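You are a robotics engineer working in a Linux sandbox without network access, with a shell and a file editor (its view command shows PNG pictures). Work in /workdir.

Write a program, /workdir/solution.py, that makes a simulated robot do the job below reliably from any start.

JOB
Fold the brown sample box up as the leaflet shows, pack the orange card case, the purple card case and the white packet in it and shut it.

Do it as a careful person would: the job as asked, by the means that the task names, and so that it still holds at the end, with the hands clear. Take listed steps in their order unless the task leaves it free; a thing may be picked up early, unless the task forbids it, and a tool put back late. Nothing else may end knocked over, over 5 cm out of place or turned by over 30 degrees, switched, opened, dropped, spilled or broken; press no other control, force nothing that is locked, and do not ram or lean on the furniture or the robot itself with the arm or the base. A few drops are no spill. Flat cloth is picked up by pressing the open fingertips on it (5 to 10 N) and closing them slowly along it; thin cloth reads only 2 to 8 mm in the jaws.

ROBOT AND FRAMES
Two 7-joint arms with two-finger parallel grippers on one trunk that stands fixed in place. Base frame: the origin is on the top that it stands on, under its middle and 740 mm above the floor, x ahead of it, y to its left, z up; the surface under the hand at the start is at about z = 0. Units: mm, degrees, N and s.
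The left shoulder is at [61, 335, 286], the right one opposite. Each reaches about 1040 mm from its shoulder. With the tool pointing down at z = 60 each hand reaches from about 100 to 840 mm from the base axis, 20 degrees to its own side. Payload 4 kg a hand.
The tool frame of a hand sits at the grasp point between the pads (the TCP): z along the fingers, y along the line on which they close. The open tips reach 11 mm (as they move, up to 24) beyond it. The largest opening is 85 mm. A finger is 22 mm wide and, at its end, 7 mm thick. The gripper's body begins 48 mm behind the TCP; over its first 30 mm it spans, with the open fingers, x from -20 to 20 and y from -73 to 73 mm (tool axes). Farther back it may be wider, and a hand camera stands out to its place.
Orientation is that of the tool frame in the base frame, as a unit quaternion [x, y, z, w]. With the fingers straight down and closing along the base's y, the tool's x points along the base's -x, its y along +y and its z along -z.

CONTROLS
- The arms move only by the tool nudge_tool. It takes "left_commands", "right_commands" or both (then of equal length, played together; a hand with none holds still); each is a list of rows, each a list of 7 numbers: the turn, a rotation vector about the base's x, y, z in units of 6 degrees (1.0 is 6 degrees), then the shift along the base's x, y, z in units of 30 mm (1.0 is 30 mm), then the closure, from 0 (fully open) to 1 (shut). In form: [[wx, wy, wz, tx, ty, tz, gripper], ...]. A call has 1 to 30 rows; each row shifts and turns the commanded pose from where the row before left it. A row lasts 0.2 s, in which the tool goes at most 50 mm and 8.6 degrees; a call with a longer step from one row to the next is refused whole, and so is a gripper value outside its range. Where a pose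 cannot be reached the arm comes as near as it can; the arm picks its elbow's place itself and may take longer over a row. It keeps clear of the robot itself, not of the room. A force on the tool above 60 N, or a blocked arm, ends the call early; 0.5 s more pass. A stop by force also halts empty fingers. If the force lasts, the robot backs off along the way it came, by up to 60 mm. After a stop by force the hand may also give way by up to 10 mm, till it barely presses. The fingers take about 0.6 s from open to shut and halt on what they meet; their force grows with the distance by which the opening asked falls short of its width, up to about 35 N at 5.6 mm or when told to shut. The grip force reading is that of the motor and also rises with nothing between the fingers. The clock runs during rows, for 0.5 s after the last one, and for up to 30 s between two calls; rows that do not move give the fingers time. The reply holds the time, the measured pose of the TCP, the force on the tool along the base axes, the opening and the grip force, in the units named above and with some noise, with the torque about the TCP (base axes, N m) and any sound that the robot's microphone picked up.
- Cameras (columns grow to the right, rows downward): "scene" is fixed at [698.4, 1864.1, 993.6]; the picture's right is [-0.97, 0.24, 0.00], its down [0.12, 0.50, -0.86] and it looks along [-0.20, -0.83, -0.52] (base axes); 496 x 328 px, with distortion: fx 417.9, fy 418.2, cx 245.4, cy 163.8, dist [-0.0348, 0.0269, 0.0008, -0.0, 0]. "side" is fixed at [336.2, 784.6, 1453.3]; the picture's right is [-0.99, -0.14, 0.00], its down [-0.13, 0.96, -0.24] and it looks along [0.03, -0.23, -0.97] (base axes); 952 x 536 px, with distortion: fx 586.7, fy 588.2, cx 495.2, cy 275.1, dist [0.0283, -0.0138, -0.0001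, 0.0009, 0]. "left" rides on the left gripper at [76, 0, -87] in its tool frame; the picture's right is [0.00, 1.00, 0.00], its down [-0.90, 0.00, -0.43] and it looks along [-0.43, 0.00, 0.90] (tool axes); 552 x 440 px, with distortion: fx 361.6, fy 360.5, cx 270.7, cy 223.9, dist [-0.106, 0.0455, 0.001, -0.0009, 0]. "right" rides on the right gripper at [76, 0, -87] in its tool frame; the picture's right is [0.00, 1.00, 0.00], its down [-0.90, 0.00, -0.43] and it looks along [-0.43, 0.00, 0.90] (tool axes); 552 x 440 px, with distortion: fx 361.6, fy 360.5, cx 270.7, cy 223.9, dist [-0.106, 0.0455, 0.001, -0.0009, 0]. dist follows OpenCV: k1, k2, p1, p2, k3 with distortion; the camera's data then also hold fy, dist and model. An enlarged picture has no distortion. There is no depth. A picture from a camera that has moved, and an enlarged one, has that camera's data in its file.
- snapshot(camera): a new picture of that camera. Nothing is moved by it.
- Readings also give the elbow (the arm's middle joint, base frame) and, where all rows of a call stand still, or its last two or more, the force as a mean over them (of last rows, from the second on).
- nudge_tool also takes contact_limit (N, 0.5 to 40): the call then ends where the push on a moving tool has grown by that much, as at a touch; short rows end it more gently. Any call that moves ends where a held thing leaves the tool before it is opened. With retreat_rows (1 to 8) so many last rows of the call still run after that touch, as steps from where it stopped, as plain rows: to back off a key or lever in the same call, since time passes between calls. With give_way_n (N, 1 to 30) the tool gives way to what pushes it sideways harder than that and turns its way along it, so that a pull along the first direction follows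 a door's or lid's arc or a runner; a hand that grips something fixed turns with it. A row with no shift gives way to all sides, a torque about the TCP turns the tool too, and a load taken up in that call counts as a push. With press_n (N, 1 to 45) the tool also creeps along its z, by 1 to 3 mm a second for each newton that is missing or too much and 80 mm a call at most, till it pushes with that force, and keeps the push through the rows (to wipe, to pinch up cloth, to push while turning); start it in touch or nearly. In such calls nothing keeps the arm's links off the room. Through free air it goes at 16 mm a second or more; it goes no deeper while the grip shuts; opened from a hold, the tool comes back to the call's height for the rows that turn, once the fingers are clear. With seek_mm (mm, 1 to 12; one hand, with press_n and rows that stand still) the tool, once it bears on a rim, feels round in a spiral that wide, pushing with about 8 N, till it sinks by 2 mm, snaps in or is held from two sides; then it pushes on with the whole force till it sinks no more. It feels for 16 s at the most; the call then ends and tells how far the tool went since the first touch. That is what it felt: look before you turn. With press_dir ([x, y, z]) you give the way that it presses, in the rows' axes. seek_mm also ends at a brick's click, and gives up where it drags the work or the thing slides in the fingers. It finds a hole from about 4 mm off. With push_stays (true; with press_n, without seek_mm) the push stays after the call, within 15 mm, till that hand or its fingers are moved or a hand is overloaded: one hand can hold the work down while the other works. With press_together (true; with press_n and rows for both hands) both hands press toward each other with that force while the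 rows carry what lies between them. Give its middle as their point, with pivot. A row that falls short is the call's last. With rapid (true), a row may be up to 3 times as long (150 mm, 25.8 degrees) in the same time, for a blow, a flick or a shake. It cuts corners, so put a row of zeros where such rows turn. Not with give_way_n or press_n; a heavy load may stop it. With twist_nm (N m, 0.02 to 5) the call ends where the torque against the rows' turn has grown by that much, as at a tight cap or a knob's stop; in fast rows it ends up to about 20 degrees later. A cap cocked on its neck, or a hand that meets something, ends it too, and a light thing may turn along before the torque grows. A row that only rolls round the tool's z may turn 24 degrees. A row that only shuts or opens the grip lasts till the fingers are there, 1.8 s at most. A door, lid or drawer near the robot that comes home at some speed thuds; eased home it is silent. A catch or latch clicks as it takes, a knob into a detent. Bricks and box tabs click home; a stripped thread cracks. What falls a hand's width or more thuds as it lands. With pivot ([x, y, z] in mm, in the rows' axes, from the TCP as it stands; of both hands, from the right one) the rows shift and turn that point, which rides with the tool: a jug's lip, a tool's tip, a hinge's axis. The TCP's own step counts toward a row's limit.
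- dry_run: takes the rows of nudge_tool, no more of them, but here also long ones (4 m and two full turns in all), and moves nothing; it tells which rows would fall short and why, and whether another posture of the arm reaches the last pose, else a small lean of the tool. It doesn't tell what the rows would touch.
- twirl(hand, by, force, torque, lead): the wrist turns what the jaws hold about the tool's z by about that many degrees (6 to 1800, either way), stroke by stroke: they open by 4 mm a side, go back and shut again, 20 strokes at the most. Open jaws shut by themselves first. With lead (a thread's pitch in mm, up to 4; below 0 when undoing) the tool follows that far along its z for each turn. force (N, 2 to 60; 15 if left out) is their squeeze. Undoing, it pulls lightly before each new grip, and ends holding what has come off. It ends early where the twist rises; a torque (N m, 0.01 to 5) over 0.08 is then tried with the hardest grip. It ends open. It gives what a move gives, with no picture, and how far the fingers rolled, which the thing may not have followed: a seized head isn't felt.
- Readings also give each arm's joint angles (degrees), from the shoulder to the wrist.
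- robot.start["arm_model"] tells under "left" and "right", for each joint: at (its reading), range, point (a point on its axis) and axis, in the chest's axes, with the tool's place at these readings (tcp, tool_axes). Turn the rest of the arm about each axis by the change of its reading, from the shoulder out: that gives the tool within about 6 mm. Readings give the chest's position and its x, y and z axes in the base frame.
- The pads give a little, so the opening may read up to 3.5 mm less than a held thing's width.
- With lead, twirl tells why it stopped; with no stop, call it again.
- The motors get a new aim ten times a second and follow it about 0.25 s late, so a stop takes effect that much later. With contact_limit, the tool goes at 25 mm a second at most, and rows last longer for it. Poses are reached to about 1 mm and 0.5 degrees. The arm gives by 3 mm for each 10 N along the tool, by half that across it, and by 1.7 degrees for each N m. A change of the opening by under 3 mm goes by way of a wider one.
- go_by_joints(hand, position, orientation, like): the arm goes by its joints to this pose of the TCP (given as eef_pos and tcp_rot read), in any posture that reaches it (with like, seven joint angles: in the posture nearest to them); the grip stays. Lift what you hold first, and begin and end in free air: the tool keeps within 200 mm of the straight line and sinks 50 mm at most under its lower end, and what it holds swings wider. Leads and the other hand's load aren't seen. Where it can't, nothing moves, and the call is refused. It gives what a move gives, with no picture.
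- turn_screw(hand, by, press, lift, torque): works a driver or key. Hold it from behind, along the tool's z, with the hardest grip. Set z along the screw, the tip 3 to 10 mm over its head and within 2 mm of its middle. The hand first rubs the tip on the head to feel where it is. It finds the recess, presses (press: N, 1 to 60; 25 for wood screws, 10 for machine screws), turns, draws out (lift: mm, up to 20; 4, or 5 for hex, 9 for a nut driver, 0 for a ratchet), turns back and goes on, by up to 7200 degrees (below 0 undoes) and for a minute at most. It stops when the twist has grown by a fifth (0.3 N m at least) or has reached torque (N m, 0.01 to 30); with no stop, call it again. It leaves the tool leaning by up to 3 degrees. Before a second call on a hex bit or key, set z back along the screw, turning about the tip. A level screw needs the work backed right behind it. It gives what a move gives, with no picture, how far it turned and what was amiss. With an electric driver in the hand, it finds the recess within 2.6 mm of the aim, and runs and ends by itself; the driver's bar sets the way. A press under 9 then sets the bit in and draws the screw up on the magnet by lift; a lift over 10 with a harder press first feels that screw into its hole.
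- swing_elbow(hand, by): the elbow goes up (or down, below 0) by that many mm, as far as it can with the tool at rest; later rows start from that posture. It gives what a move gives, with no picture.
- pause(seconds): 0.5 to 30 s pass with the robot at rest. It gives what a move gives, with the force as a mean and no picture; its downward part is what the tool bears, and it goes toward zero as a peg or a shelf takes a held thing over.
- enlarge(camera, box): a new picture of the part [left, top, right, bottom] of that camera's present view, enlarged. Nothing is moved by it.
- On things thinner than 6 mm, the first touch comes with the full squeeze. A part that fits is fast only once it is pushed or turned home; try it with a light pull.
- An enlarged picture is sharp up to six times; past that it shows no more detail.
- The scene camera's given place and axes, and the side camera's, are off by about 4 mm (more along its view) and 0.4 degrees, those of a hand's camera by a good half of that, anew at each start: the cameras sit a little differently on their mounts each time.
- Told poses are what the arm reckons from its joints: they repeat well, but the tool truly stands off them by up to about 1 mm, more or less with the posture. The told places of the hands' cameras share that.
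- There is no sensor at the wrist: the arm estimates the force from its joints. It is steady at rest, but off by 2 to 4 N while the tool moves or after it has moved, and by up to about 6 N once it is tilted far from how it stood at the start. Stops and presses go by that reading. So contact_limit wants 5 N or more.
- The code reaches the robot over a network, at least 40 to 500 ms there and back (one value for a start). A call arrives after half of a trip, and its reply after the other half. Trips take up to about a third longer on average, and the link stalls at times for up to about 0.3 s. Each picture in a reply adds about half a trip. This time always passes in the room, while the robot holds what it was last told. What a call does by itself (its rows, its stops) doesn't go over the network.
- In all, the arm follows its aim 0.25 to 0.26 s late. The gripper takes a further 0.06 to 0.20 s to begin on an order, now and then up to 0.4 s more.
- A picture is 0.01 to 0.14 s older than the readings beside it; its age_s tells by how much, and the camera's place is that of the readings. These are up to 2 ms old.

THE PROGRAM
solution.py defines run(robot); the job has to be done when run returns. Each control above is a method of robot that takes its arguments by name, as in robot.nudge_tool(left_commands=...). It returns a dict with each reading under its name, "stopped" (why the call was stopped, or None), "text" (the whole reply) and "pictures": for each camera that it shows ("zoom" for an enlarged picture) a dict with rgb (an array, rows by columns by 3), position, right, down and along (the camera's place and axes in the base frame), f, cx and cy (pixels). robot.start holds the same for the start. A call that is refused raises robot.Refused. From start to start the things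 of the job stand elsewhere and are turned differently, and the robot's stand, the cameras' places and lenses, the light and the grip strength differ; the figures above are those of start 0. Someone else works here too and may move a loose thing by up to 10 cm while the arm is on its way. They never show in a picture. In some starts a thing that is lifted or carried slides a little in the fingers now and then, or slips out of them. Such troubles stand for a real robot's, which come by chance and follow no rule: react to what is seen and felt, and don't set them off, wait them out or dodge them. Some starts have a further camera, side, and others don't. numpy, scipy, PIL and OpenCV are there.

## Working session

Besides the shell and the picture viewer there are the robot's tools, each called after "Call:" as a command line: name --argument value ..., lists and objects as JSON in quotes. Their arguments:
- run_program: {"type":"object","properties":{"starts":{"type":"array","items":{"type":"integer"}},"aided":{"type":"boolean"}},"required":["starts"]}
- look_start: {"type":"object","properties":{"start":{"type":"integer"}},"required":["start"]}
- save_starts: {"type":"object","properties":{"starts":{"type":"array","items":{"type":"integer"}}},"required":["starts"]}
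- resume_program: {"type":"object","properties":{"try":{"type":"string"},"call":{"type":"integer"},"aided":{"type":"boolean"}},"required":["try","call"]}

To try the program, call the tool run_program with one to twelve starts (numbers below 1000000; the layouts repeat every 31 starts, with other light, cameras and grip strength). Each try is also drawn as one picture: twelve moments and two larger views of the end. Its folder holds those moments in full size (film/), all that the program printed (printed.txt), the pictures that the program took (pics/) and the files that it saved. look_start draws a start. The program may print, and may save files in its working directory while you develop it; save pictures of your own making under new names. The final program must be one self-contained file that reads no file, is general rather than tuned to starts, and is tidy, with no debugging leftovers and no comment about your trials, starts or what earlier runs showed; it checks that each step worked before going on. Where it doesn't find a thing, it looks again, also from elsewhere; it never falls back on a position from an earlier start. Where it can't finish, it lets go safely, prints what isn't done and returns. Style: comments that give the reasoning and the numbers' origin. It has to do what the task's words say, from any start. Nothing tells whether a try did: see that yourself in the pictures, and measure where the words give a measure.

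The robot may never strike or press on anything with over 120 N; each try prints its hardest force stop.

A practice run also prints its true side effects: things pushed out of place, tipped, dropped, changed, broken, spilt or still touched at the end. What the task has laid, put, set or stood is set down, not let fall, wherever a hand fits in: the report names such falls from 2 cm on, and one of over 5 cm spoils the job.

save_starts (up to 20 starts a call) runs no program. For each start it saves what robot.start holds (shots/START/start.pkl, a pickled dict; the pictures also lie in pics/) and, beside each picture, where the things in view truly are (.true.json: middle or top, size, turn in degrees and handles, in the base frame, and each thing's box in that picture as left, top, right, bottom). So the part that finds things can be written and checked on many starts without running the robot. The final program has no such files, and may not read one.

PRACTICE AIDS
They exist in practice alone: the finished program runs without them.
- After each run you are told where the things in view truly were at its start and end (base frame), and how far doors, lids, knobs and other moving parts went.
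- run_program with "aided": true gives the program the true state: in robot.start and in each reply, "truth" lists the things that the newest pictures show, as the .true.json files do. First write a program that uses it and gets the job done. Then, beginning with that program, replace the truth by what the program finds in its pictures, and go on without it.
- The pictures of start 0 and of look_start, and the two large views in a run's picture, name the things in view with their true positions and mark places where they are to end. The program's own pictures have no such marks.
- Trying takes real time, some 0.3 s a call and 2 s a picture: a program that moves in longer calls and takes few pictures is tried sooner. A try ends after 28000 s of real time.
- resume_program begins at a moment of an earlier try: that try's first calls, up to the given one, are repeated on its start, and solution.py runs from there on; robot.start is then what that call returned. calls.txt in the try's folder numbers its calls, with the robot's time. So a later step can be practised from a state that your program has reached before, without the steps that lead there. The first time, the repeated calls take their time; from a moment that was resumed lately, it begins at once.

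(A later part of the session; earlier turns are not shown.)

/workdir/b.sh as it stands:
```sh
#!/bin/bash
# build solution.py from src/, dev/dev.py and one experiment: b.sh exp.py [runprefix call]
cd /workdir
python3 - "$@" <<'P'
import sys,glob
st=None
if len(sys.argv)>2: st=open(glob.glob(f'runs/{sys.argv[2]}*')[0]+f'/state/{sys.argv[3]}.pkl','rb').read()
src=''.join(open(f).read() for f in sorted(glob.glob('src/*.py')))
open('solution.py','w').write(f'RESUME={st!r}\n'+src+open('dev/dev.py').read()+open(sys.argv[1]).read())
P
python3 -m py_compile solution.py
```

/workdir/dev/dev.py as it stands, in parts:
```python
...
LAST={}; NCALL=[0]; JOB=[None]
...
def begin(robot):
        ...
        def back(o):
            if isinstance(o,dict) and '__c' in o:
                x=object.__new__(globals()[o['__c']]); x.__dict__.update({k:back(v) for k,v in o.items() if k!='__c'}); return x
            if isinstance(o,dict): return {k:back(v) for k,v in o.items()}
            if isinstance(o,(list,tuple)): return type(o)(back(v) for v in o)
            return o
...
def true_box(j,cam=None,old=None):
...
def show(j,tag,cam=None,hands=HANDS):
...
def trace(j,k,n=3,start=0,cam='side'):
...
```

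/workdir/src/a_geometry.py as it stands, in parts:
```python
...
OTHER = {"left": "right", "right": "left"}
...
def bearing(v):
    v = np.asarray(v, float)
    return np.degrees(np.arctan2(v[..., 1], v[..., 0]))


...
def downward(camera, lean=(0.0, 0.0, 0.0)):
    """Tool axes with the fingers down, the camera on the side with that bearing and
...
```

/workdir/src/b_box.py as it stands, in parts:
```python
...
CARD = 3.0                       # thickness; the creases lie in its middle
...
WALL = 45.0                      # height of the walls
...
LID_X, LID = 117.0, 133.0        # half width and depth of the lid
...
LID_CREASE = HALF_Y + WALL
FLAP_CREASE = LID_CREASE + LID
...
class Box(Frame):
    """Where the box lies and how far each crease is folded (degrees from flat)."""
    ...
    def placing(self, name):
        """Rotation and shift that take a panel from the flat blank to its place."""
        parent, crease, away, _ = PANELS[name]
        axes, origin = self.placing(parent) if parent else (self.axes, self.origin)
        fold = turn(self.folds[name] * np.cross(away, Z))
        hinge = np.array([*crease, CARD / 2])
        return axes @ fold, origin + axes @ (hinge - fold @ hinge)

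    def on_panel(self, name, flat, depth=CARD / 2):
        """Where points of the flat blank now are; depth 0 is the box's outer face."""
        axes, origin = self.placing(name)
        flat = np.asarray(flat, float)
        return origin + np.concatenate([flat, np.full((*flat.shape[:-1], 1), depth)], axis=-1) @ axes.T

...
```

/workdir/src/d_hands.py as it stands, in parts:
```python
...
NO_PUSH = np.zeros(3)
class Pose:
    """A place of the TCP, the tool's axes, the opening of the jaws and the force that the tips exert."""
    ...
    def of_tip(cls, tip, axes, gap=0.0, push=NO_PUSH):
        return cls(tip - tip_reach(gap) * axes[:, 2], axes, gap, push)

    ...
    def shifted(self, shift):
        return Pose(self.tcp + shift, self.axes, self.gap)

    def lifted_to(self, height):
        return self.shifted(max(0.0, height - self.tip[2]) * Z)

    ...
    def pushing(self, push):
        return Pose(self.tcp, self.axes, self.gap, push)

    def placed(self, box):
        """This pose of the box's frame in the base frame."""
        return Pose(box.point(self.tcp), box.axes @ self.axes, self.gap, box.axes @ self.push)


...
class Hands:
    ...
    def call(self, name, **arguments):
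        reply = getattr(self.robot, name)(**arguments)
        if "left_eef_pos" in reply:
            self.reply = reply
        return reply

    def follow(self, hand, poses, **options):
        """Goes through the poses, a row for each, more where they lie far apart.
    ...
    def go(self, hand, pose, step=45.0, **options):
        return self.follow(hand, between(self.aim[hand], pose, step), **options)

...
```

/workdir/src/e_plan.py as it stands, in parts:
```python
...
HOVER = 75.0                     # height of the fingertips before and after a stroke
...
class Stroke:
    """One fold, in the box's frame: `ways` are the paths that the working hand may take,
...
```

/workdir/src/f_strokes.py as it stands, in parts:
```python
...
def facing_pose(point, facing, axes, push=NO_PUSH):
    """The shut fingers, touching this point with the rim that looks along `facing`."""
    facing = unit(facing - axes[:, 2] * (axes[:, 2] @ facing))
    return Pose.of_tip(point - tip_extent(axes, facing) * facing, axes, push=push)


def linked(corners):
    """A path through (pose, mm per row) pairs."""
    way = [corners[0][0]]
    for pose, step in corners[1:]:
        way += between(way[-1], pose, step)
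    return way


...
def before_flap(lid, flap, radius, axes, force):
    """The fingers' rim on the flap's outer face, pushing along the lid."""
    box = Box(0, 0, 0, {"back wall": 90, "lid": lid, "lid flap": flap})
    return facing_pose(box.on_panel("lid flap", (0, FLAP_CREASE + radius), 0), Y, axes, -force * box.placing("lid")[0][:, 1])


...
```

```bash
cd /workdir; cat src/h_view.py src/i_room.py; cat tools/off.py; ls runs | tail -8; ls runs/050*
```

```text
# ---------------------------------------------------------------- pictures

class View:
    """A picture with its camera, the colours in it, and the part that the robot hides."""

    def __init__(self, picture, robot_balls):
        self.rgb = np.asarray(picture["rgb"])[..., :3]
        self.position = np.array(picture["position"], float)
        self.axes = np.array([picture["right"], picture["down"], picture["along"]], float)
        self.focus = np.array([picture["f"], picture.get("fy") or picture["f"]], float)
        self.centre = np.array([picture["cx"], picture["cy"]], float)
        self.lens = np.array(picture.get("dist") if picture.get("dist") is not None else np.zeros(5), float)
        self.size = np.array(self.rgb.shape[1::-1])

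        # Logarithms turn light and colour cast into offsets, and the blue table gives those.
        # Relative to it, warmth is 0.45 on white, 1.0 on the card and above 1.2 on orange;
        # green is below -0.3 on purple and near 0 on everything else but orange.
        self.smooth = cv2.GaussianBlur(self.rgb.astype(np.float32), (0, 0), 0.7)
        red, green, blue = np.moveaxis(np.log(self.smooth + 3), -1, 0)
        colours = np.stack([red - blue, green - (red + blue) / 2, (red + green + blue) / 3])
        table = (colours[0] < -0.2) & (np.abs(colours[1] - 0.02) < 0.08) & (colours[2] > 3.4)
        reference = np.median(colours[:, table], axis=1) if table.mean() > 0.01 else np.array([-0.4, 0.02, 4.4])
        self.warmth, self.green, self.light = colours - reference[:, None, None]

        self.hidden = np.zeros(self.warmth.shape, np.uint8)
        for ball in robot_balls:
            self.hide(ball)
        self.hidden = self.hidden > 0
        self.blue = (np.abs(self.warmth) < 0.2) & (np.abs(self.green) < 0.09) & (self.light > -1.0)
        self.brown = (self.warmth > 0.8) & (self.warmth < 1.55) & (np.abs(self.green - 0.06) < 0.09) & (self.light > -1.3)
        self.white = (np.abs(self.warmth - 0.47) < 0.17) & (np.abs(self.green) < 0.08) & (self.light > 0.35)

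    def hide(self, ball):
        toward = ball[:3] - self.position
        distance = np.linalg.norm(toward)
        if distance > ball[3] + 15 and toward @ self.axes[2] > 0:
            side = unit(np.cross(toward, self.axes[1]))
            ring = np.outer(cos(np.arange(0, 360, 20)), side) + np.outer(sin(np.arange(0, 360, 20)), np.cross(unit(toward), side))
            self.paint(self.hidden, ball[:3] + ring * ball[3] * distance / math.sqrt(distance ** 2 - ball[3] ** 2))

    def paint(self, canvas, outline, value=1):
        cv2.fillPoly(canvas, [np.round(self.pixels(outline) * 8).astype(np.int32)], value, shift=3)

    def pixels(self, points):
        seen = (np.asarray(points, float) - self.position) @ self.axes.T
        x, y = np.moveaxis(np.clip(seen[..., :2] / np.maximum(seen[..., 2:], 1.0), -20, 20), -1, 0)
        k1, k2, p1, p2, k3 = self.lens
        square = np.minimum(x * x + y * y, 1.5)     # the lens model holds inside the picture only
        scale = 1 + square * (k1 + square * (k2 + square * k3))
        bent = np.stack([x * scale + 2 * p1 * x * y + p2 * (square + 2 * x * x),
                         y * scale + 2 * p2 * x * y + p1 * (square + 2 * y * y)], axis=-1)
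        return bent * self.focus + self.centre

    def on_level(self, pixels, height):
        """Where the rays through these pixels meet a level plane."""
        matrix = np.array([[self.focus[0], 0, self.centre[0]], [0, self.focus[1], self.centre[1]], [0, 0, 1]])
        flat = cv2.undistortPoints(np.asarray(pixels, float).reshape(-1, 1, 2), matrix, self.lens).reshape(-1, 2)
        rays = np.column_stack([flat, np.ones(len(flat))]) @ self.axes
        return self.position + rays * ((height - self.position[2]) / np.minimum(rays[:, 2:], -1e-3))

    def sample(self, image, pixels, outside=0.0):
        """An image's values at these pixels."""
        flat = np.asarray(pixels, np.float32).reshape(-1, 2)
        padded = np.resize(flat, (len(flat) // 1000 + 1, 1000, 2))      # remap wants a modest 2-d array
        values = cv2.remap(np.asarray(image, np.float32), padded, None, cv2.INTER_LINEAR,
                           borderMode=cv2.BORDER_CONSTANT, borderValue=outside)
        return values.ravel()[:len(flat)].reshape(np.shape(pixels)[:-1])

    def evidence(self, mask, points):
        """1 where the mask covers a point's picture, -1 where not, 0 where it is not seen."""
        return self.sample((2.0 * mask - 1) * ~self.hidden, self.pixels(points))


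# ---------------------------------------------------------------- finding the room

LEAFLET_HALF_WIDTH, LEAFLET_DEPTH, LEAFLET_RUN, LEAFLET_HEIGHT = 210.0, 193.0, 135.0, 265.0


def best_run(values):
    """The stretch of a sequence with the largest sum."""
    sums = np.concatenate([[0], np.cumsum(values)])
    end = np.argmax(sums - np.minimum.accumulate(sums))
    return np.argmin(sums[:end + 1]), end


def find_table(views):
    """The rectangle that holds the most blue and the least floor and wall. Returns its edges as
    rows of outward normal and offset, the two long ones first, or None."""
    cell = 8.0
    ticks = np.arange(-1500, 1500, cell)
    blue, beyond = 0, 0
    for view in views:
        # Card, paper and the robot may hide the table; they speak neither for nor against it.
        things = cv2.dilate((view.brown | view.white | view.hidden).astype(np.uint8), np.ones((5, 5), np.uint8)) > 0
        pixels = view.pixels(grid(ticks, ticks))
        blue = np.maximum(blue, view.sample(view.blue & ~view.hidden, pixels))
        beyond = np.maximum(beyond, view.sample(~view.blue & ~things, pixels))
    if blue.sum() * cell ** 2 < 1e5:
        return None
    evidence = np.where(blue > 0.5, 1.0, -0.02 - beyond).astype(np.float32)

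    def fit(yaw):
        middle = -ticks[0] / cell
        turned = cv2.warpAffine(evidence, cv2.getRotationMatrix2D((middle, middle), yaw, 1), evidence.shape, borderValue=-0.02)
        rows = best_run(np.maximum(turned, 0).sum(1) - 10)
        for _ in range(3):
            columns = best_run(turned[slice(*rows)].sum(0))
            rows = best_run(turned[:, slice(*columns)].sum(1))
        (left, right), (low, high) = (ticks[0] + (np.array(run) - 0.5) * cell for run in (columns, rows))
        edges = np.column_stack([level(yaw + np.array([0, 180, 90, 270])), [right, -left, high, -low]])
        return turned[slice(*rows), slice(*columns)].sum(), edges if right - left < high - low else edges[[2, 3, 0, 1]]

    return max(map(fit, np.arange(0, 90, 0.75)), key=lambda result: result[0])[1]


def find_leaflet(views, table):
    """The leaflet is a white, printed board that leans back. Its frame: origin at the middle of
    its lower edge, y to the back. Returns the frame and how well it fits (0 to 1)."""
    def board(xs, ups):
        return np.array([(x * LEAFLET_HALF_WIDTH, up * LEAFLET_RUN, up * LEAFLET_HEIGHT) for x in xs for up in ups])

    inside = board(np.linspace(-0.94, 0.94, 9), np.linspace(0.04, 0.96, 6))
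    around = np.vstack([board((-1.08, 1.08), np.linspace(0.1, 0.9, 6)), board(np.linspace(-0.9, 0.9, 9), (1.08,)),
                        [(x, -15, 0) for x in np.linspace(-190, 190, 9)]])
    papers = []
    for view in views:
        reach = max(3, round(75 * view.focus[0] / np.linalg.norm(view.position)))
        closed = cv2.morphologyEx(view.white.astype(np.uint8), cv2.MORPH_CLOSE, cv2.getStructuringElement(cv2.MORPH_ELLIPSE, (reach, reach)))
        printed = cv2.dilate((view.brown & (closed > 0)).astype(np.uint8), np.ones((2 * reach, 2 * reach), np.uint8))
        papers.append((2.0 * (closed & printed) - 1) * ~view.hidden)

    def fit(places):
        frames = turn(np.outer(places[:, 2], Z))
        points = (places * (1, 1, 0))[:, None] + np.vstack([inside, around]) @ frames.transpose(0, 2, 1)
        total = 0
        for view, paper in zip(views, papers):
            values = view.sample(paper, view.pixels(points))
            squarely = dot(unit(view.position - points[:, 0]), frames @ unit((0, -LEAFLET_HEIGHT, LEAFLET_RUN)))
            in_front = np.clip(squarely / 0.4, 0, 1)
            total = total + in_front * (2 * values[:, :len(inside)].mean(1) - values[:, len(inside):].mean(1)) / 3
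        return total / len(views)

    # It stands toward the back of the table and is read from the front, whichever edge that is.
    spots = grid(*[np.arange(-1300, 1300, 20)] * 2).reshape(-1, 3)
    depths = table[:, 3] - spots @ table[:, :3].T
    places = np.vstack([spots[(depths.min(1) > 0) & (depths[:, edge] < 400)] + (0, 0, bearing(table[edge]) - 90 + askew)
                        for edge in (0, 1) for askew in range(-48, 49, 8)])
    best = places[fit(places).argmax()]
    for step in (12, 6, 3):
        places = best + np.stack(np.meshgrid(*[np.arange(-2, 3)] * 3), axis=-1).reshape(-1, 3) * (step, step, step / 4)
        best = places[fit(places).argmax()]
    return Frame(*best), fit(best[None])[0]


def leaflet_solid(frame):
    slope = unit((0, -LEAFLET_HEIGHT, LEAFLET_RUN))
    faces = [(X, LEAFLET_HALF_WIDTH), (-X, LEAFLET_HALF_WIDTH), (Y, LEAFLET_DEPTH), (Z, LEAFLET_HEIGHT), (slope, 0), (-Y, 0)]
    return np.array([[*(frame.axes @ normal), offset + frame.axes @ normal @ frame.origin] for normal, offset in faces])

import sys,json,pickle,glob,time,builtins
import numpy as np
exec(''.join(open(f).read() for f in sorted(glob.glob('/workdir/src/*.py'))))
POSES=json.load(open('/workdir/tools/poses.json'))
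class FakeRobot:
    def __init__(s,n): s.start=pickle.load(open(f'/workdir/shots/{n}/start.pkl','rb'))
def start_views(n,cams=('scene','side')):
    r=FakeRobot(n); H=Hands(r); balls=np.vstack([H.shape(h) for h in HANDS]+[MAST_BALLS])
    return [View(r.start['pictures'][c],balls) for c in cams if c in r.start['pictures']]
def truths(n):
    T={}
    for f in glob.glob(f'/workdir/shots/{n}/pics/*.true.json'):
        for t in json.load(open(f))['things']: T[t['name']]=t
    return T
def sheet(ims,nx,w,name='/workdir/tmp/m.png'):
    ims=[cv2.resize(i,(w,int(w*ims[0].shape[0]/ims[0].shape[1])),interpolation=cv2.INTER_AREA) for i in ims]
    while len(ims)%nx: ims.append(ims[0]*0)
    cv2.imwrite(name,np.vstack([np.hstack(ims[i:i+nx]) for i in range(0,len(ims),nx)])[...,::-1])
def line(im,v,P,c,closed=True,k=1):
    P=np.array(P,float); Q=np.vstack([np.linspace(a,b,8) for a,b in zip(P,np.roll(P,-1,0) if closed else P[1:])])
    cv2.polylines(im,[np.round(((v.pixels(Q)+.5)*k-.5)*8).astype(np.int32)],False,c,1,cv2.LINE_AA,3)
def corners(T):
    return [np.r_[np.linalg.solve(np.array([T[i,:2],T[(i+1)%4,:2]]),[T[i,3],T[(i+1)%4,3]]),0] for i in range(4)]
045_start0
045_start26
046_start0
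046_start26
047_start26
048_start26
049_start26
050_start26
calls.txt
elbows.txt
film
film.png
log.txt
pics
printed.txt
rows.pkl
solution.py
state
```

```bash
cd /workdir; cat runs/050_start26/log.txt | cut -c1-220; echo; cat runs/049_start26/log.txt | cut -c1-200; cat runs/050_start26/printed.txt | tail -5
```

```text
[273] flap t=459 box [371.0, -74.1] y-171.0 WT=82 IW=97 BW=7 LID=5 FL=51 LS=89 LBE=79 LW=89 RS=89 RBE=82 RW=88 | l [-14.6, 131.9, 75.3] f[-1, 0, 0] | r [-0.2, 280.9, 75.1] f[1, 1, 2]
   plan 3 worker right cam 180 hold [30.0, -69.0, 50.0] roll 33 lean [-3.0, -14.0]
[277] ready t=466 box [371.0, -74.0] y-171.1 FW=89 WT=82 IW=97 BW=7 LID=5 FL=51 LS=89 LW=89 RS=89 RBE=82 RW=88 | l [30.4, -69.7, 48.6] f[2, 0, 22] | r [-0.7, 272.3, 120.8] f[0, 1, -1]
[278] 7 d[-0.1, -0.1] -0.0 BW=-0 LID=-0 FL=86 | r [-0.3, 257.2, 32.5] f[8, 8, 35]
[279] 11 aim [-0.0, 214.0, 103.0]  d[-0.1, -0.1] -0.0 BW=15 LID=14 FL=101 | r [0.3, 215.5, 102.8] f[0, 4, 2]
[280] 15 aim [0.0, 161.0, 145.8]  d[-0.1, -0.3] -0.0 BW=24 LID=32 FL=97 | r [0.0, 162.1, 145.8] f[1, 4, 4]
[281] 19 aim [-0.0, 95.8, 165.5]  d[-0.1, -0.3] -0.0 BW=27 LID=57 FL=79 | r [0.0, 95.0, 165.7] f[1, 3, 2]
[282] 23 aim [0.0, 40.4, 153.1]  d[-0.1, -0.3] -0.0 BW=34 LID=68 FL=85 RBE=83 | r [0.2, 39.4, 153.7] f[-1, 2, 4]
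[283] 27 aim [0.0, 25.5, 109.0]  d[-0.1, -0.3] -0.0 BW=10 LID=35 FL=54 LBE=80 RW=0 | r [0.3, 24.7, 108.0] f[2, 0, 1]
[284] 31 aim [-0.0, 25.4, 98.4]  d[-0.1, -0.3] -0.0 LW=0 RW=88 | r [0.5, 24.5, 97.4] f[1, 0, 1]
[286] holder off t=479 box [371.0, -73.8] y-171.0 FW=89 WT=82 IW=97 BW=10 LID=35 FL=54 LS=89 LBE=80 RS=89 RBE=83 RW=88 | l [-0.4, -101.5, 113.5] f[0, -2, 1] | r [0.7, 24.8, 97.1] f[1, 0, 2]
[287] 62 d[-0.1, -0.3] -0.0 FL=0 LW=89 | l [-0.4, -101.6, 113.2] f[0, -2, 2] | r [1.1, 12.1, 79.1] f[-1, -1, 2]
[289] touch t=483 box [371.0, -73.8] y-171.0 FW=89 WT=82 IW=97 BW=10 LID=35 LS=89 LBE=80 LW=89 RS=89 RBE=83 RW=88 | l [-0.3, -77.8, 91.5] f[1, 0, 4] | r [0.8, 11.8, 79.4] f[0, 0, 2]
[290] behind d[-0.1, -0.3] 0.0 FL=54 LS=0 | l [-0.2, -78.0, 91.6] f[1, 1, 3] | r [0.6, 93.6, 34.3] f[0, 0, 2]
[292] backed t=488 box [371.0, -73.7] y-171.1 FW=89 WT=82 IW=97 BW=10 LID=35 FL=54 LS=89 LBE=80 LW=89 RBE=83 RW=88 | l [-0.2, -78.0, 91.5] f[1, 0, 3] | r [-0.0, 77.6, 35.0] f[1, 2, 1]
[293] tuck 65 70 d[-0.1, -0.4] -0.1  | l [-0.5, -73.7, 82.5] f[0, 0, 5] | r [0.1, 77.7, 35.0] f[1, 1, 1]
[294] tuck 66 82 d[-0.1, -0.4] -0.1  | l [-0.2, -69.0, 76.1] f[0, 0, 2] | r [0.1, 77.7, 35.0] f[1, 1, 1]
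[295] tuck 67 94 d[-0.1, -0.4] -0.1  | l [-0.5, -64.5, 71.6] f[0, -1, 2] | r [0.1, 77.7, 35.0] f[1, 1, 1]
[296] tuck 68 105 d[-0.1, -0.4] -0.1  | l [-0.6, -60.2, 67.7] f[0, 0, 2] | r [0.1, 77.7, 35.0] f[1, 1, 1]
[297] tuck 71 104 d[-0.1, -0.4] -0.1  | l [-0.6, -62.1, 60.7] f[0, 0, 1] | r [0.1, 77.7, 35.0] f[2, 1, 1]
[298] tuck 74 103 d[-0.1, -0.4] -0.1  | l [-1.0, -62.9, 55.3] f[1, 0, 2] | r [0.1, 77.7, 35.0] f[1, 1, 1]
[299] tuck 77 102 d[-0.1, -0.4] -0.1  | l [-0.3, -63.2, 50.1] f[0, -1, 2] | r [0.1, 77.7, 35.0] f[1, 1, 1]
[300] tuck 79 101 d[-0.1, -0.4] -0.1  | l [-0.5, -64.0, 50.5] f[0, -2, 2] | r [0.1, 77.7, 35.0] f[1, 1, 1]
[302] released t=498 box [371.0, -73.7] y-171.1 FW=89 WT=82 IW=97 BW=10 LID=35 FL=54 LS=89 LBE=80 LW=89 RBE=83 RW=88 | l [-1.1, -78.2, 52.6] f[1, -1, 2] | r [0.1, 77.7, 35.0] f[1, 0, 1]
[303] over d[-0.1, -0.4] -0.1  | l [-0.8, -47.5, 67.5] f[0, 1, 2] | r [0.1, 77.7, 35.0] f[1, 1, 1]
[304] press d[-0.1, -0.4] -0.1  | l [-0.8, -47.5, 58.0] f[1, 0, 2] | r [0.1, 77.7, 35.0] f[1, 1, 2]
[305] press d[-0.1, -0.4] -0.1  | l [-0.4, -47.8, 47.7] f[-1, 0, 1] | r [0.1, 77.7, 35.0] f[0, 0, 2]
[306] press d[-0.1, -0.3] -0.0 FL=0 RS=89 | l [0.7, -49.6, 43.3] f[1, 0, 1] | r [0.1, 77.7, 35.0] f[0, 1, 2]
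[307] press d[-0.1, -0.4] -0.1 FL=54 RS=0 | l [-0.9, -47.4, 47.8] f[-1, 1, 2] | r [0.1, 77.7, 35.0] f[0, 1, 2]
[308] press d[-0.1, -0.4] -0.1  | l [-0.4, -47.7, 53.3] f[0, -1, 1] | r [0.1, 77.7, 35.0] f[0, 1, 1]
[309] press d[-0.1, -0.4] -0.1  | l [-0.4, -47.6, 87.7] f[1, 0, -1] | r [0.1, 77.7, 35.0] f[0, 1, 1]
[311] off t=509 box [371.0, -73.7] y-171.1 FW=89 WT=82 IW=97 BW=10 LID=35 FL=54 LS=89 LBE=80 LW=89 RBE=83 RW=88 | l [-0.3, -47.6, 87.6] f[1, 0, -1] | r [0.2, 94.1, 95.1] f[0, 1, 0]
[313] end t=530 box [371.0, -73.7] y-171.1 FW=89 WT=82 IW=97 BW=10 LID=35 FL=54 LS=89 LBE=80 LW=89 RBE=83 RW=88 | l [-0.3, -47.6, 87.7] f[1, 0, 0] | r [0.2, 94.2, 94.6] f[1, 1, 2]

[[-0.56  0.83  0.1 ]
 [ 0.76  0.46  0.46]
 [ 0.33  0.33 -0.88]]
[305] near d[-0.3, -2.8] 0.0 FW=89 WT=82 IW=97 BW=90 LID=63 FL=91 LS=89 LBE=90 LW=89 RS=89 RW=88 | l [-55.0, -80.9, 69.6] f[1, -1, 2] | r [0.4, -28.3, 98.3] f[1, 0, 4]
[306] tuck -64 d[-0.1, -2.8] 0.0 FL=94 | l [-55.2, -75.3, 69.7] f[0, -1, 3] | r [0.4, -28.3, 98.3] f[1, 0, 4]
[307] tuck -60 d[0.3, -1.9] -0.9 FL=99 | l [-55.2, -70.6, 69.7] f[0, 0, 3] | r [0.6, -28.0, 98.2] f[0, 1, 4]
[308] tuck -56 d[0.6, -1.5] -1.2 FL=104 | l [-55.1, -67.4, 69.7] f[-1, -1, 3] | r [0.6, -28.1, 98.1] f[0, 2, 4]
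[310] lid 67 d[3.0, -4.1] -4.0 LID=66 | l [-55.2, -67.7, 66.2] f[1, 0, 3] | r [0.1, -34.5, 94.4] f[-1, 1, 2]
[312] lid 70 d[3.3, -3.4] -4.3 LID=69 FL=100 | l [-55.3, -69.3, 60.8] f[-1, -3, 4] | r [0.4, -35.9, 87.4] f[2, 3, 2]
[314] lid 73 d[3.6, -3.0] -4.9 LID=72 FL=98 | l [-56.1, -69.6, 57.1] f[-1, -5, 2] | r [1.0, -37.7, 82.1] f[2, 2, 2]
[316] lid 76 d[3.2, -3.8] -5.1 LID=74 FL=97 | l [-56.5, -71.1, 54.8] f[-2, -4, -3] | r [0.5, -39.7, 78.4] f[2, 4, 8]
[318] lid 79 d[3.0, -5.0] -5.0 LID=77 LBE=0 RBE=90 | l [-57.7, -72.7, 54.1] f[-4, -5, -4] | r [0.8, -41.7, 73.3] f[5, 4, 8]
[321] away t=514 box [366.6, -65.6] y-175.5 FW=89 WT=82 IW=97 BW=90 LID=79 FL=96 LS=89 LBE=90 LW=89 RS=89 RW=88 | l [-54.5, -151.3, 90.5] f[1, 1, 2] | r [-0.0, -41.2, 70.2] f[0, 1, 2]
[322] lid 82 d[0.3, -3.8] -0.6 LID=82 | r [0.3, -42.5, 64.0] f[0, 1, 3]
[323] lid 85 d[0.3, -3.8] -0.6 LID=85 FL=94 | r [0.4, -43.0, 57.4] f[1, 1, 3]
[324] lid 88 d[0.3, -4.4] -0.6 LID=88 FL=92 | r [0.4, -43.6, 51.4] f[-1, 0, 3]
[325] lid 90 d[0.3, -4.4] -0.6 LID=90 FL=91 | r [0.4, -43.4, 47.4] f[-1, 1, 4]
[326] f 6 d[0.3, -3.8] -0.6 LID=91 | r [0.2, -43.1, 45.6] f[-2, -1, 3]
[327] f 12 d[1.4, -2.9] -0.6 LID=92 | r [1.9, -41.9, 42.7] f[-1, -1, 5]
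[328] f 18 d[1.4, -2.9] -0.6 LBE=0 RBE=90 | r [1.9, -42.0, 42.6] f[-1, 0, 10]
[329] down t=520 box [365.0, -62.8] y-176.2 FW=89 WT=82 IW=97 BW=90 LID=92 FL=91 LS=89 LW=89 RS=89 RBE=90 RW=88 | l [-45.6, -150.1, 89.9] f[0, 1, 3] | r [1.9, -42.0, 42.6] f[-1, 0, 10]
[330] up 0 d[1.4, -2.5] -0.6 LID=90 LBE=90 RBE=0 | r [0.1, -43.1, 47.9] f[1, 0, 2]
[331] up 4 d[1.4, -2.5] -0.6 BW=89 LID=89 | r [-0.1, -43.3, 51.7] f[-1, 0, 1]
[332] up 10 d[1.4, -2.5] -0.6 BW=88 LID=88 | r [-0.4, -44.2, 58.3] f[0, 1, 2]
[333] up 25 d[1.4, -2.5] -0.6 BW=86 LID=82 FL=92 | r [-0.0, -43.7, 72.7] f[0, 0, 1]
[334] up 60 d[1.4, -2.5] -0.6 BW=84 LID=69 | r [0.1, -43.7, 108.0] f[1, -1, 1]
[335] end t=525 box [365.0, -63.2] y-176.2 FW=89 WT=82 IW=97 BW=84 LID=69 FL=91 LS=89 LBE=89 LW=89 RS=89 RW=88 | l [-45.7, -150.1, 89.9] f[0, 0, 3] | r [0.1, -43.7, 108.0] f[1, -1, 1]
```

View /workdir/tmp/leaflet.png

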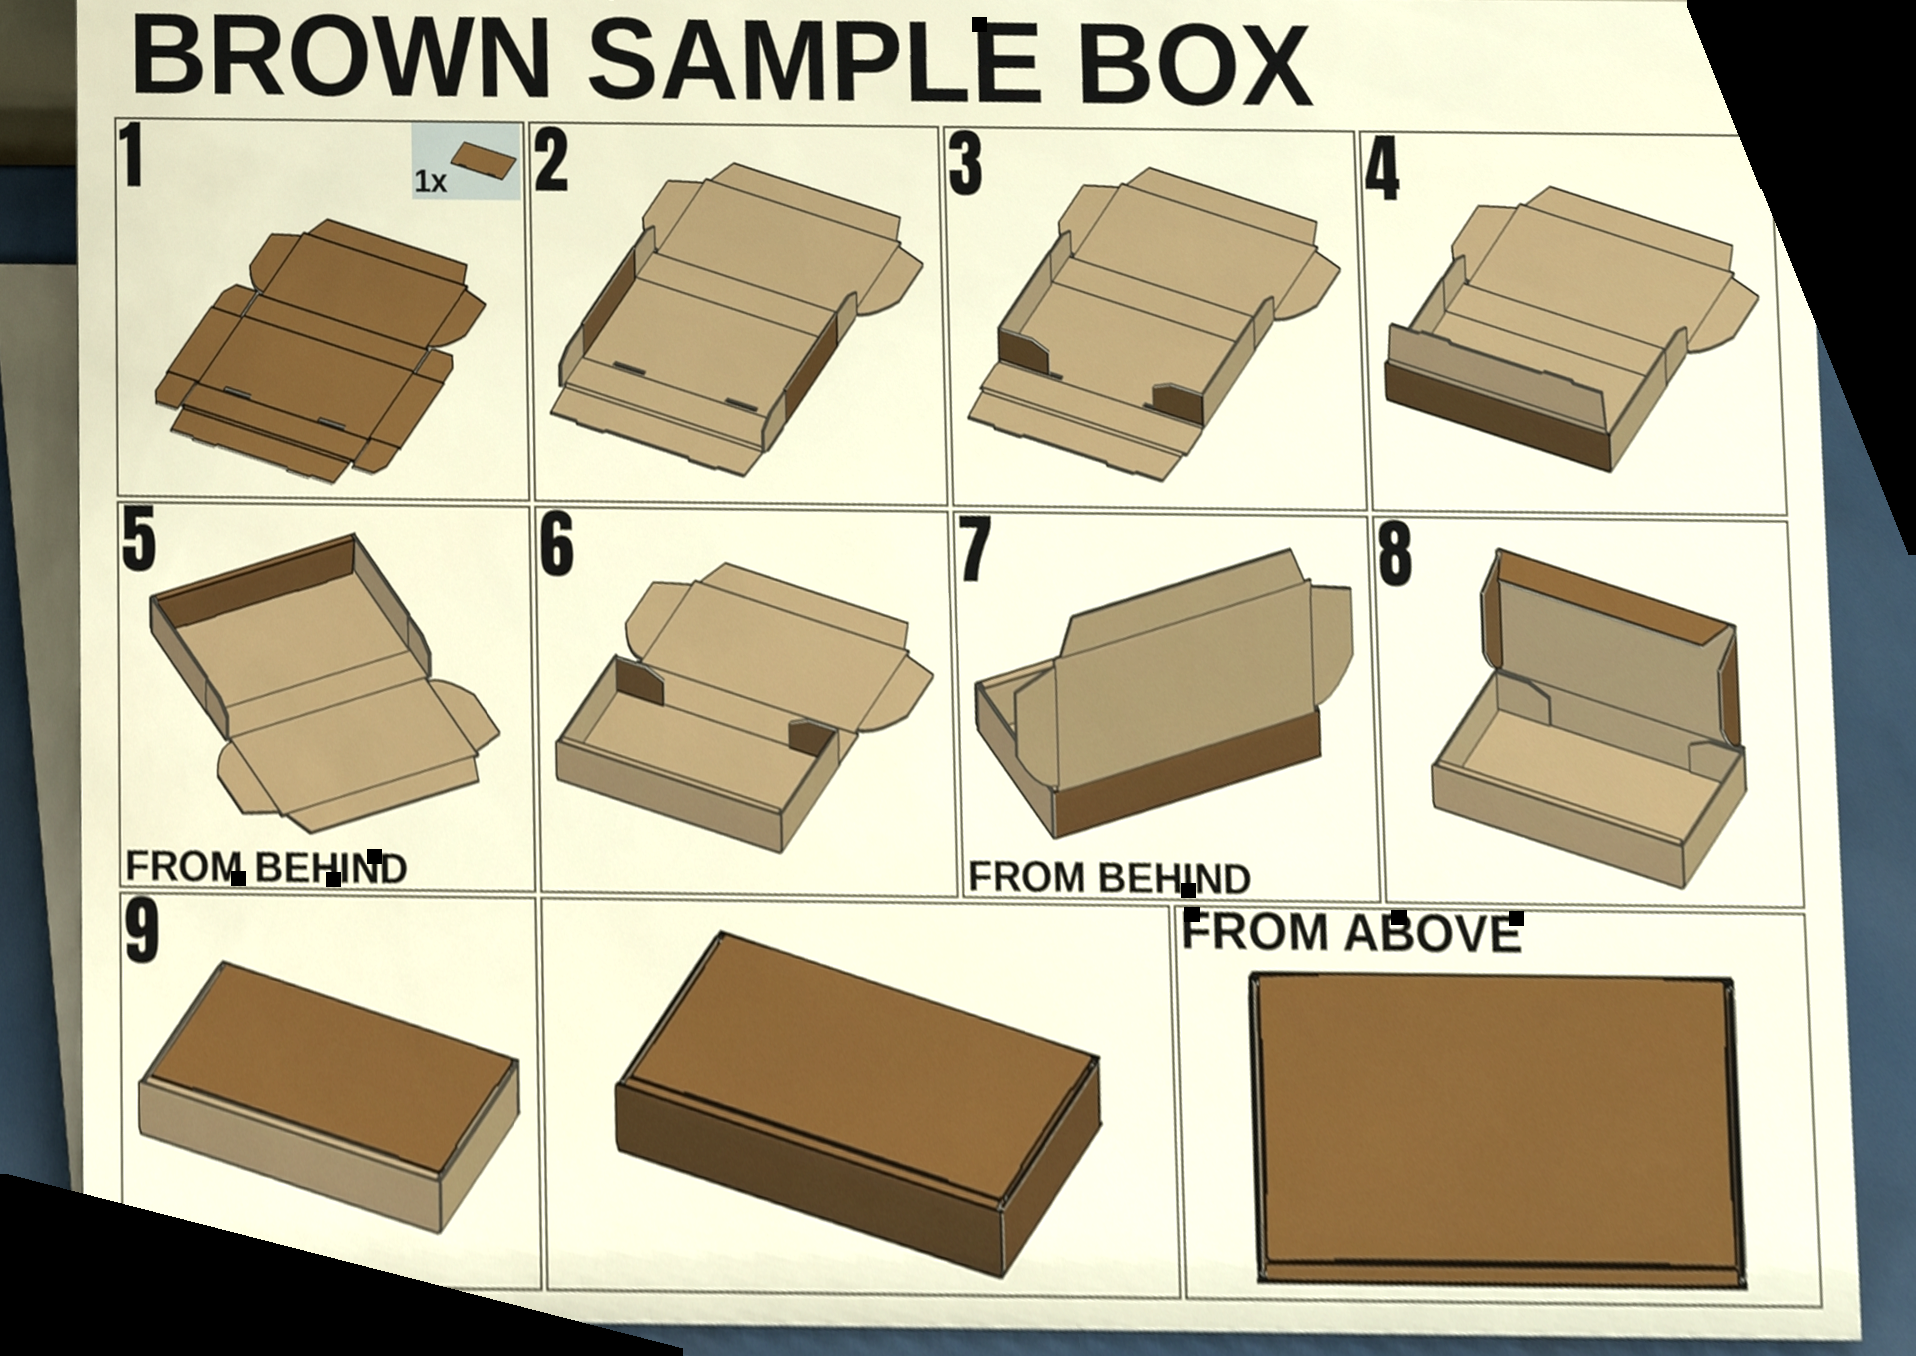

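```bash
cd /workdir; cat > dev/e33.py <<'E'
def behind_lid(wall, lid, camera, lean=20):
    box = Box(0, 0, 0, {"back wall": wall, "lid": lid})
    axes = downward(camera, lean * Y)
    radius = np.interp(wall+lid, (90-lean, 110, 150), (LID - 12, 85, 70))
    end, spot = box.on_panel("lid", [(0, FLAP_CREASE + 1), (0, LID_CREASE + radius)], 0)
    return facing_pose(end + 13 * axes[:,2] if wall + lid < 90-lean else spot, -Y, axes, 220 / radius * box.placing("lid")[0][:, 2])
def raising_way(folds, camera):
    wall, lid = folds["back wall"], folds["lid"]
    touch = behind_lid(wall, lid, camera).pushing(NO_PUSH)
    beside = touch.shifted(32 * Y)
    way = linked([(beside.lifted_to(HOVER + 25), 0), (beside, 25), (touch, 8)])
    return way + [behind_lid(angle, np.interp(angle, (wall, wall + 12), (lid, 15)), camera) for angle in np.linspace(wall, 90, 16)[1:]]
def closing_stroke(folds):
    ways = [raising_way(folds, camera) + [behind_lid(90, angle, camera) for angle in np.arange(20, 41, 5)] for camera in (0, 90, 180, 270)]
    holds = [(x, -69, WALL + CARD) for x in (-20, 0, 20)]
    return Stroke("lid", ways, holds, [{"back wall": 90, "lid": angle} for angle in (25, 40)], press=26)
def main(robot):
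    j=begin(robot); H=j.hands; B=j.box=true_box(j,'side',j.box)
    k=closing_stroke(j.box.folds); trace(j,k,3,7); w=j.plan.worker; h=OTHER[w]; cam=bearing(j.plan.way[0].axes[:,0]); rest=B.folds['lid flap']
    show(j,'raised','side')
    if LAST['back wall']<80: return
    j.held=None; a=H.aim[h]; ta=downward(180,-15*Y)
    first=before_flap(62,rest,27,ta,0); wait=first.shifted(-25*Y+15*Z)
    H.follow(h,linked([(a,0),(a.shifted(6*Z),5),(a.shifted(25*Z-40*B.axes[:,1]),25),(wait.placed(B),25)])[1:]); show(j,'holder off','side')
    H.follow(w,[behind_lid(90,a,cam).placed(B) for a in (45,50,55,60,62)]); show(j,'62')
    H.go(h,before_flap(64,rest+3,27,ta,1).placed(B),5); show(j,'touch','side')
    a=behind_lid(90,62,cam); back=facing_pose(np.array([0,73.,36]),-Y,downward(cam,10*Y))
    H.follow(w,[p.placed(B) for p in linked([(a,0),(a.shifted(10*Z+5*Y),5),(back.shifted(14*Y+30*Z),20),(back.shifted(14*Y),12)])[1:]]); show(j,'behind')
    H.go(w,back.pushing(-4*Y).placed(B),4); show(j,'backed','side')
    for lid,flap,r,f in ((65,70,27,3),(66,82,27,4),(67,94,27,5),(68,105,27,5),(71,104,27,5),(74,103,26,5),(77,102,24,5),(79,101,20,5)):
        H.go(h,before_flap(lid,flap,r,ta,f).placed(B),5); show(j,f'tuck {lid} {flap}')
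    a=before_flap(79,101,20,ta,0); H.go(h,a.shifted(-12*Y+2*Z).placed(B),4); show(j,'released','side')
    top=Pose.of_tip(np.array([0,-48,48.]),downward(180))
    H.follow(h,[p.placed(B) for p in linked([(a.shifted(-12*Y+2*Z),0),(a.shifted(-12*Y+40*Z),15),(top.shifted(42*Z),15),(top.shifted(20*Z),8)])[1:]]); show(j,'over')
    for p in (top.shifted(10*Z),top,top.pushing(-8*Z),top,top.shifted(5*Z),top.shifted(40*Z)):
        H.go(h,p.placed(B),5); show(j,'press')
    H.follow(w,[p.placed(B) for p in linked([(back,0),(back.shifted(14*Y),4),(back.shifted(14*Y+60*Z),20)])[1:]]); show(j,'off','side')
    H.call('pause',seconds=20); show(j,'end','side')
E
./b.sh dev/e33.py 050 273; sed -n 272,275p runs/050_start26/calls.txt | cut -c1-100; ls runs | grep 050; head -3 runs/050_start26/calls.txt | cut -c1-150; wc -l runs/050_start26/calls.txt
```

```text
272 459.0 s nudge_tool
273 459.1 s snapshot
274 461.2 s nudge_tool
275 462.9 s nudge_tool
050_start26
1 5.7 s nudge_tool
2 10.4 s nudge_tool
3 12.1 s nudge_tool
313 runs/050_start26/calls.txt
```

Call:
resume_program --try "050_start26" --call 273 --aided true

```text
start 26: the program ran to its end; ended at 541 s after 47 calls; force stops 0; side effects: none; picture: runs/051_start26/film.png
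truly, at the start (base frame, mm): brown sample box middle [218.0, 77.0, 2.0], turned 172.0 degrees; orange card case middle [474.0, -4.0, 9.0], turned -36.0 degrees; brown sample box inside top [218.0, 75.0, 3.0], turned 172.0 degrees; purple card case middle [364.0, -264.0, 9.0], turned -152.0 degrees; white packet middle [483.0, -217.0, 10.0], turned -101.0 degrees; brown sample box left front ear middle [374.0, 152.0, 2.0], turned to -0.0 degrees (shut 90.0, open 0.0); brown sample box left side middle [361.0, 56.0, 2.0], turned to 0.0 degrees (shut 90.0, open 0.0); brown sample box left back ear middle [347.0, -36.0, 2.0], turned to 0.0 degrees (shut 90.0, open 0.0); brown sample box front wall middle [231.0, 170.0, 2.0], turned to -0.0 degrees (shut 90.0, open 0.0); brown sample box wall top middle [235.0, 196.0, 2.0], turned to -0.0 degrees (shut 90.0, open 0.0); brown sample box inner wall middle [239.0, 221.0, 2.0], turned to -0.0 degrees (shut 90.0, open 0.0); brown sample box left lid wing middle [324.0, -127.0, 2.0], turned to 0.0 degrees (shut 90.0, open 0.0); brown sample box back wall middle [204.0, -16.0, 2.0], turned to -0.0 degrees (shut 90.0, open 0.0); brown sample box lid flap middle [179.0, -188.0, 2.0], turned to 0.0 degrees (shut 90.0, open 0.0); brown sample box lid middle [191.0, -104.0, 2.0], turned to -0.0 degrees (shut 90.0, open 0.0); brown sample box right front ear middle [89.0, 194.0, 2.0], turned to -0.0 degrees (shut 90.0, open 0.0)
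truly, at the end (base frame, mm): brown sample box middle [347.0, 76.0, 2.0], turned -171.0 degrees; orange card case middle [704.0, -236.0, 9.0], turned -66.0 degrees; brown sample box inside top [347.0, 74.0, 3.0], turned -171.0 degrees; purple card case middle [354.0, -480.0, 9.0], turned 169.0 degrees; white packet middle [494.0, -515.0, 10.0], turned -139.0 degrees; brown sample box lid middle [369.0, -63.0, 88.0], turned to 16.3 degrees (shut 90.0, open 0.0); brown sample box lid flap middle [374.0, -93.0, 161.0], turned to 49.8 degrees (shut 90.0, open 0.0); brown sample box back wall middle [361.0, -12.0, 17.0], turned to 41.3 degrees (shut 90.0, open 0.0); brown sample box left lid wing middle [483.0, -33.0, 99.0], turned to 89.0 degrees (shut 90.0, open 0.0); brown sample box right lid wing middle [251.0, -69.0, 99.0], turned to 88.4 degrees (shut 90.0, open 0.0); brown sample box left back ear middle [453.0, 21.0, 25.0], turned to 84.6 degrees (shut 90.0, open 0.0); brown sample box left side middle [467.0, 95.0, 24.0], turned to 88.7 degrees (shut 90.0, open 0.0); brown sample box right side middle [226.0, 57.0, 24.0], turned to 88.8 degrees (shut 90.0, open 0.0); brown sample box wall top middle [336.0, 144.0, 47.0], turned to 82.1 degrees (shut 90.0, open 0.0); brown sample box inner wall middle [337.0, 140.0, 26.0], turned to 96.9 degrees (shut 90.0, open 0.0); brown sample box front wall middle [336.0, 147.0, 24.0], turned to 89.4 degrees (shut 90.0, open 0.0)
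truly, parts that move: brown sample box left front ear turns from 90 (shut) to 0 (open) degrees: -0 at the start, -0 to -0 on the way, -0 at the end; brown sample box left side turns from 90 (shut) to 0 (open) degrees: 0 at the start, 0 to 88.8 on the way, 88.7 at the end; brown sample box left back ear turns from 90 (shut) to 0 (open) degrees: 0 at the start, 0 to 90 on the way, 84.6 at the end; brown sample box front wall turns from 90 (shut) to 0 (open) degrees: -0 at the start, -0 to 90 on the way, 89.4 at the end; brown sample box wall top turns from 90 (shut) to 0 (open) degrees: -0 at the start, -0 to 82.2 on the way, 82.1 at the end; brown sample box inner wall turns from 90 (shut) to 0 (open) degrees: -0 at the start, -0 to 96.9 on the way, 96.9 at the end; brown sample box left lid wing turns from 90 (shut) to 0 (open) degrees: 0 at the start, 0 to 89 on the way, 89 at the end; brown sample box back wall turns from 90 (shut) to 0 (open) degrees: -0 at the start, -0 to 90.6 on the way, 41.3 at the end
```

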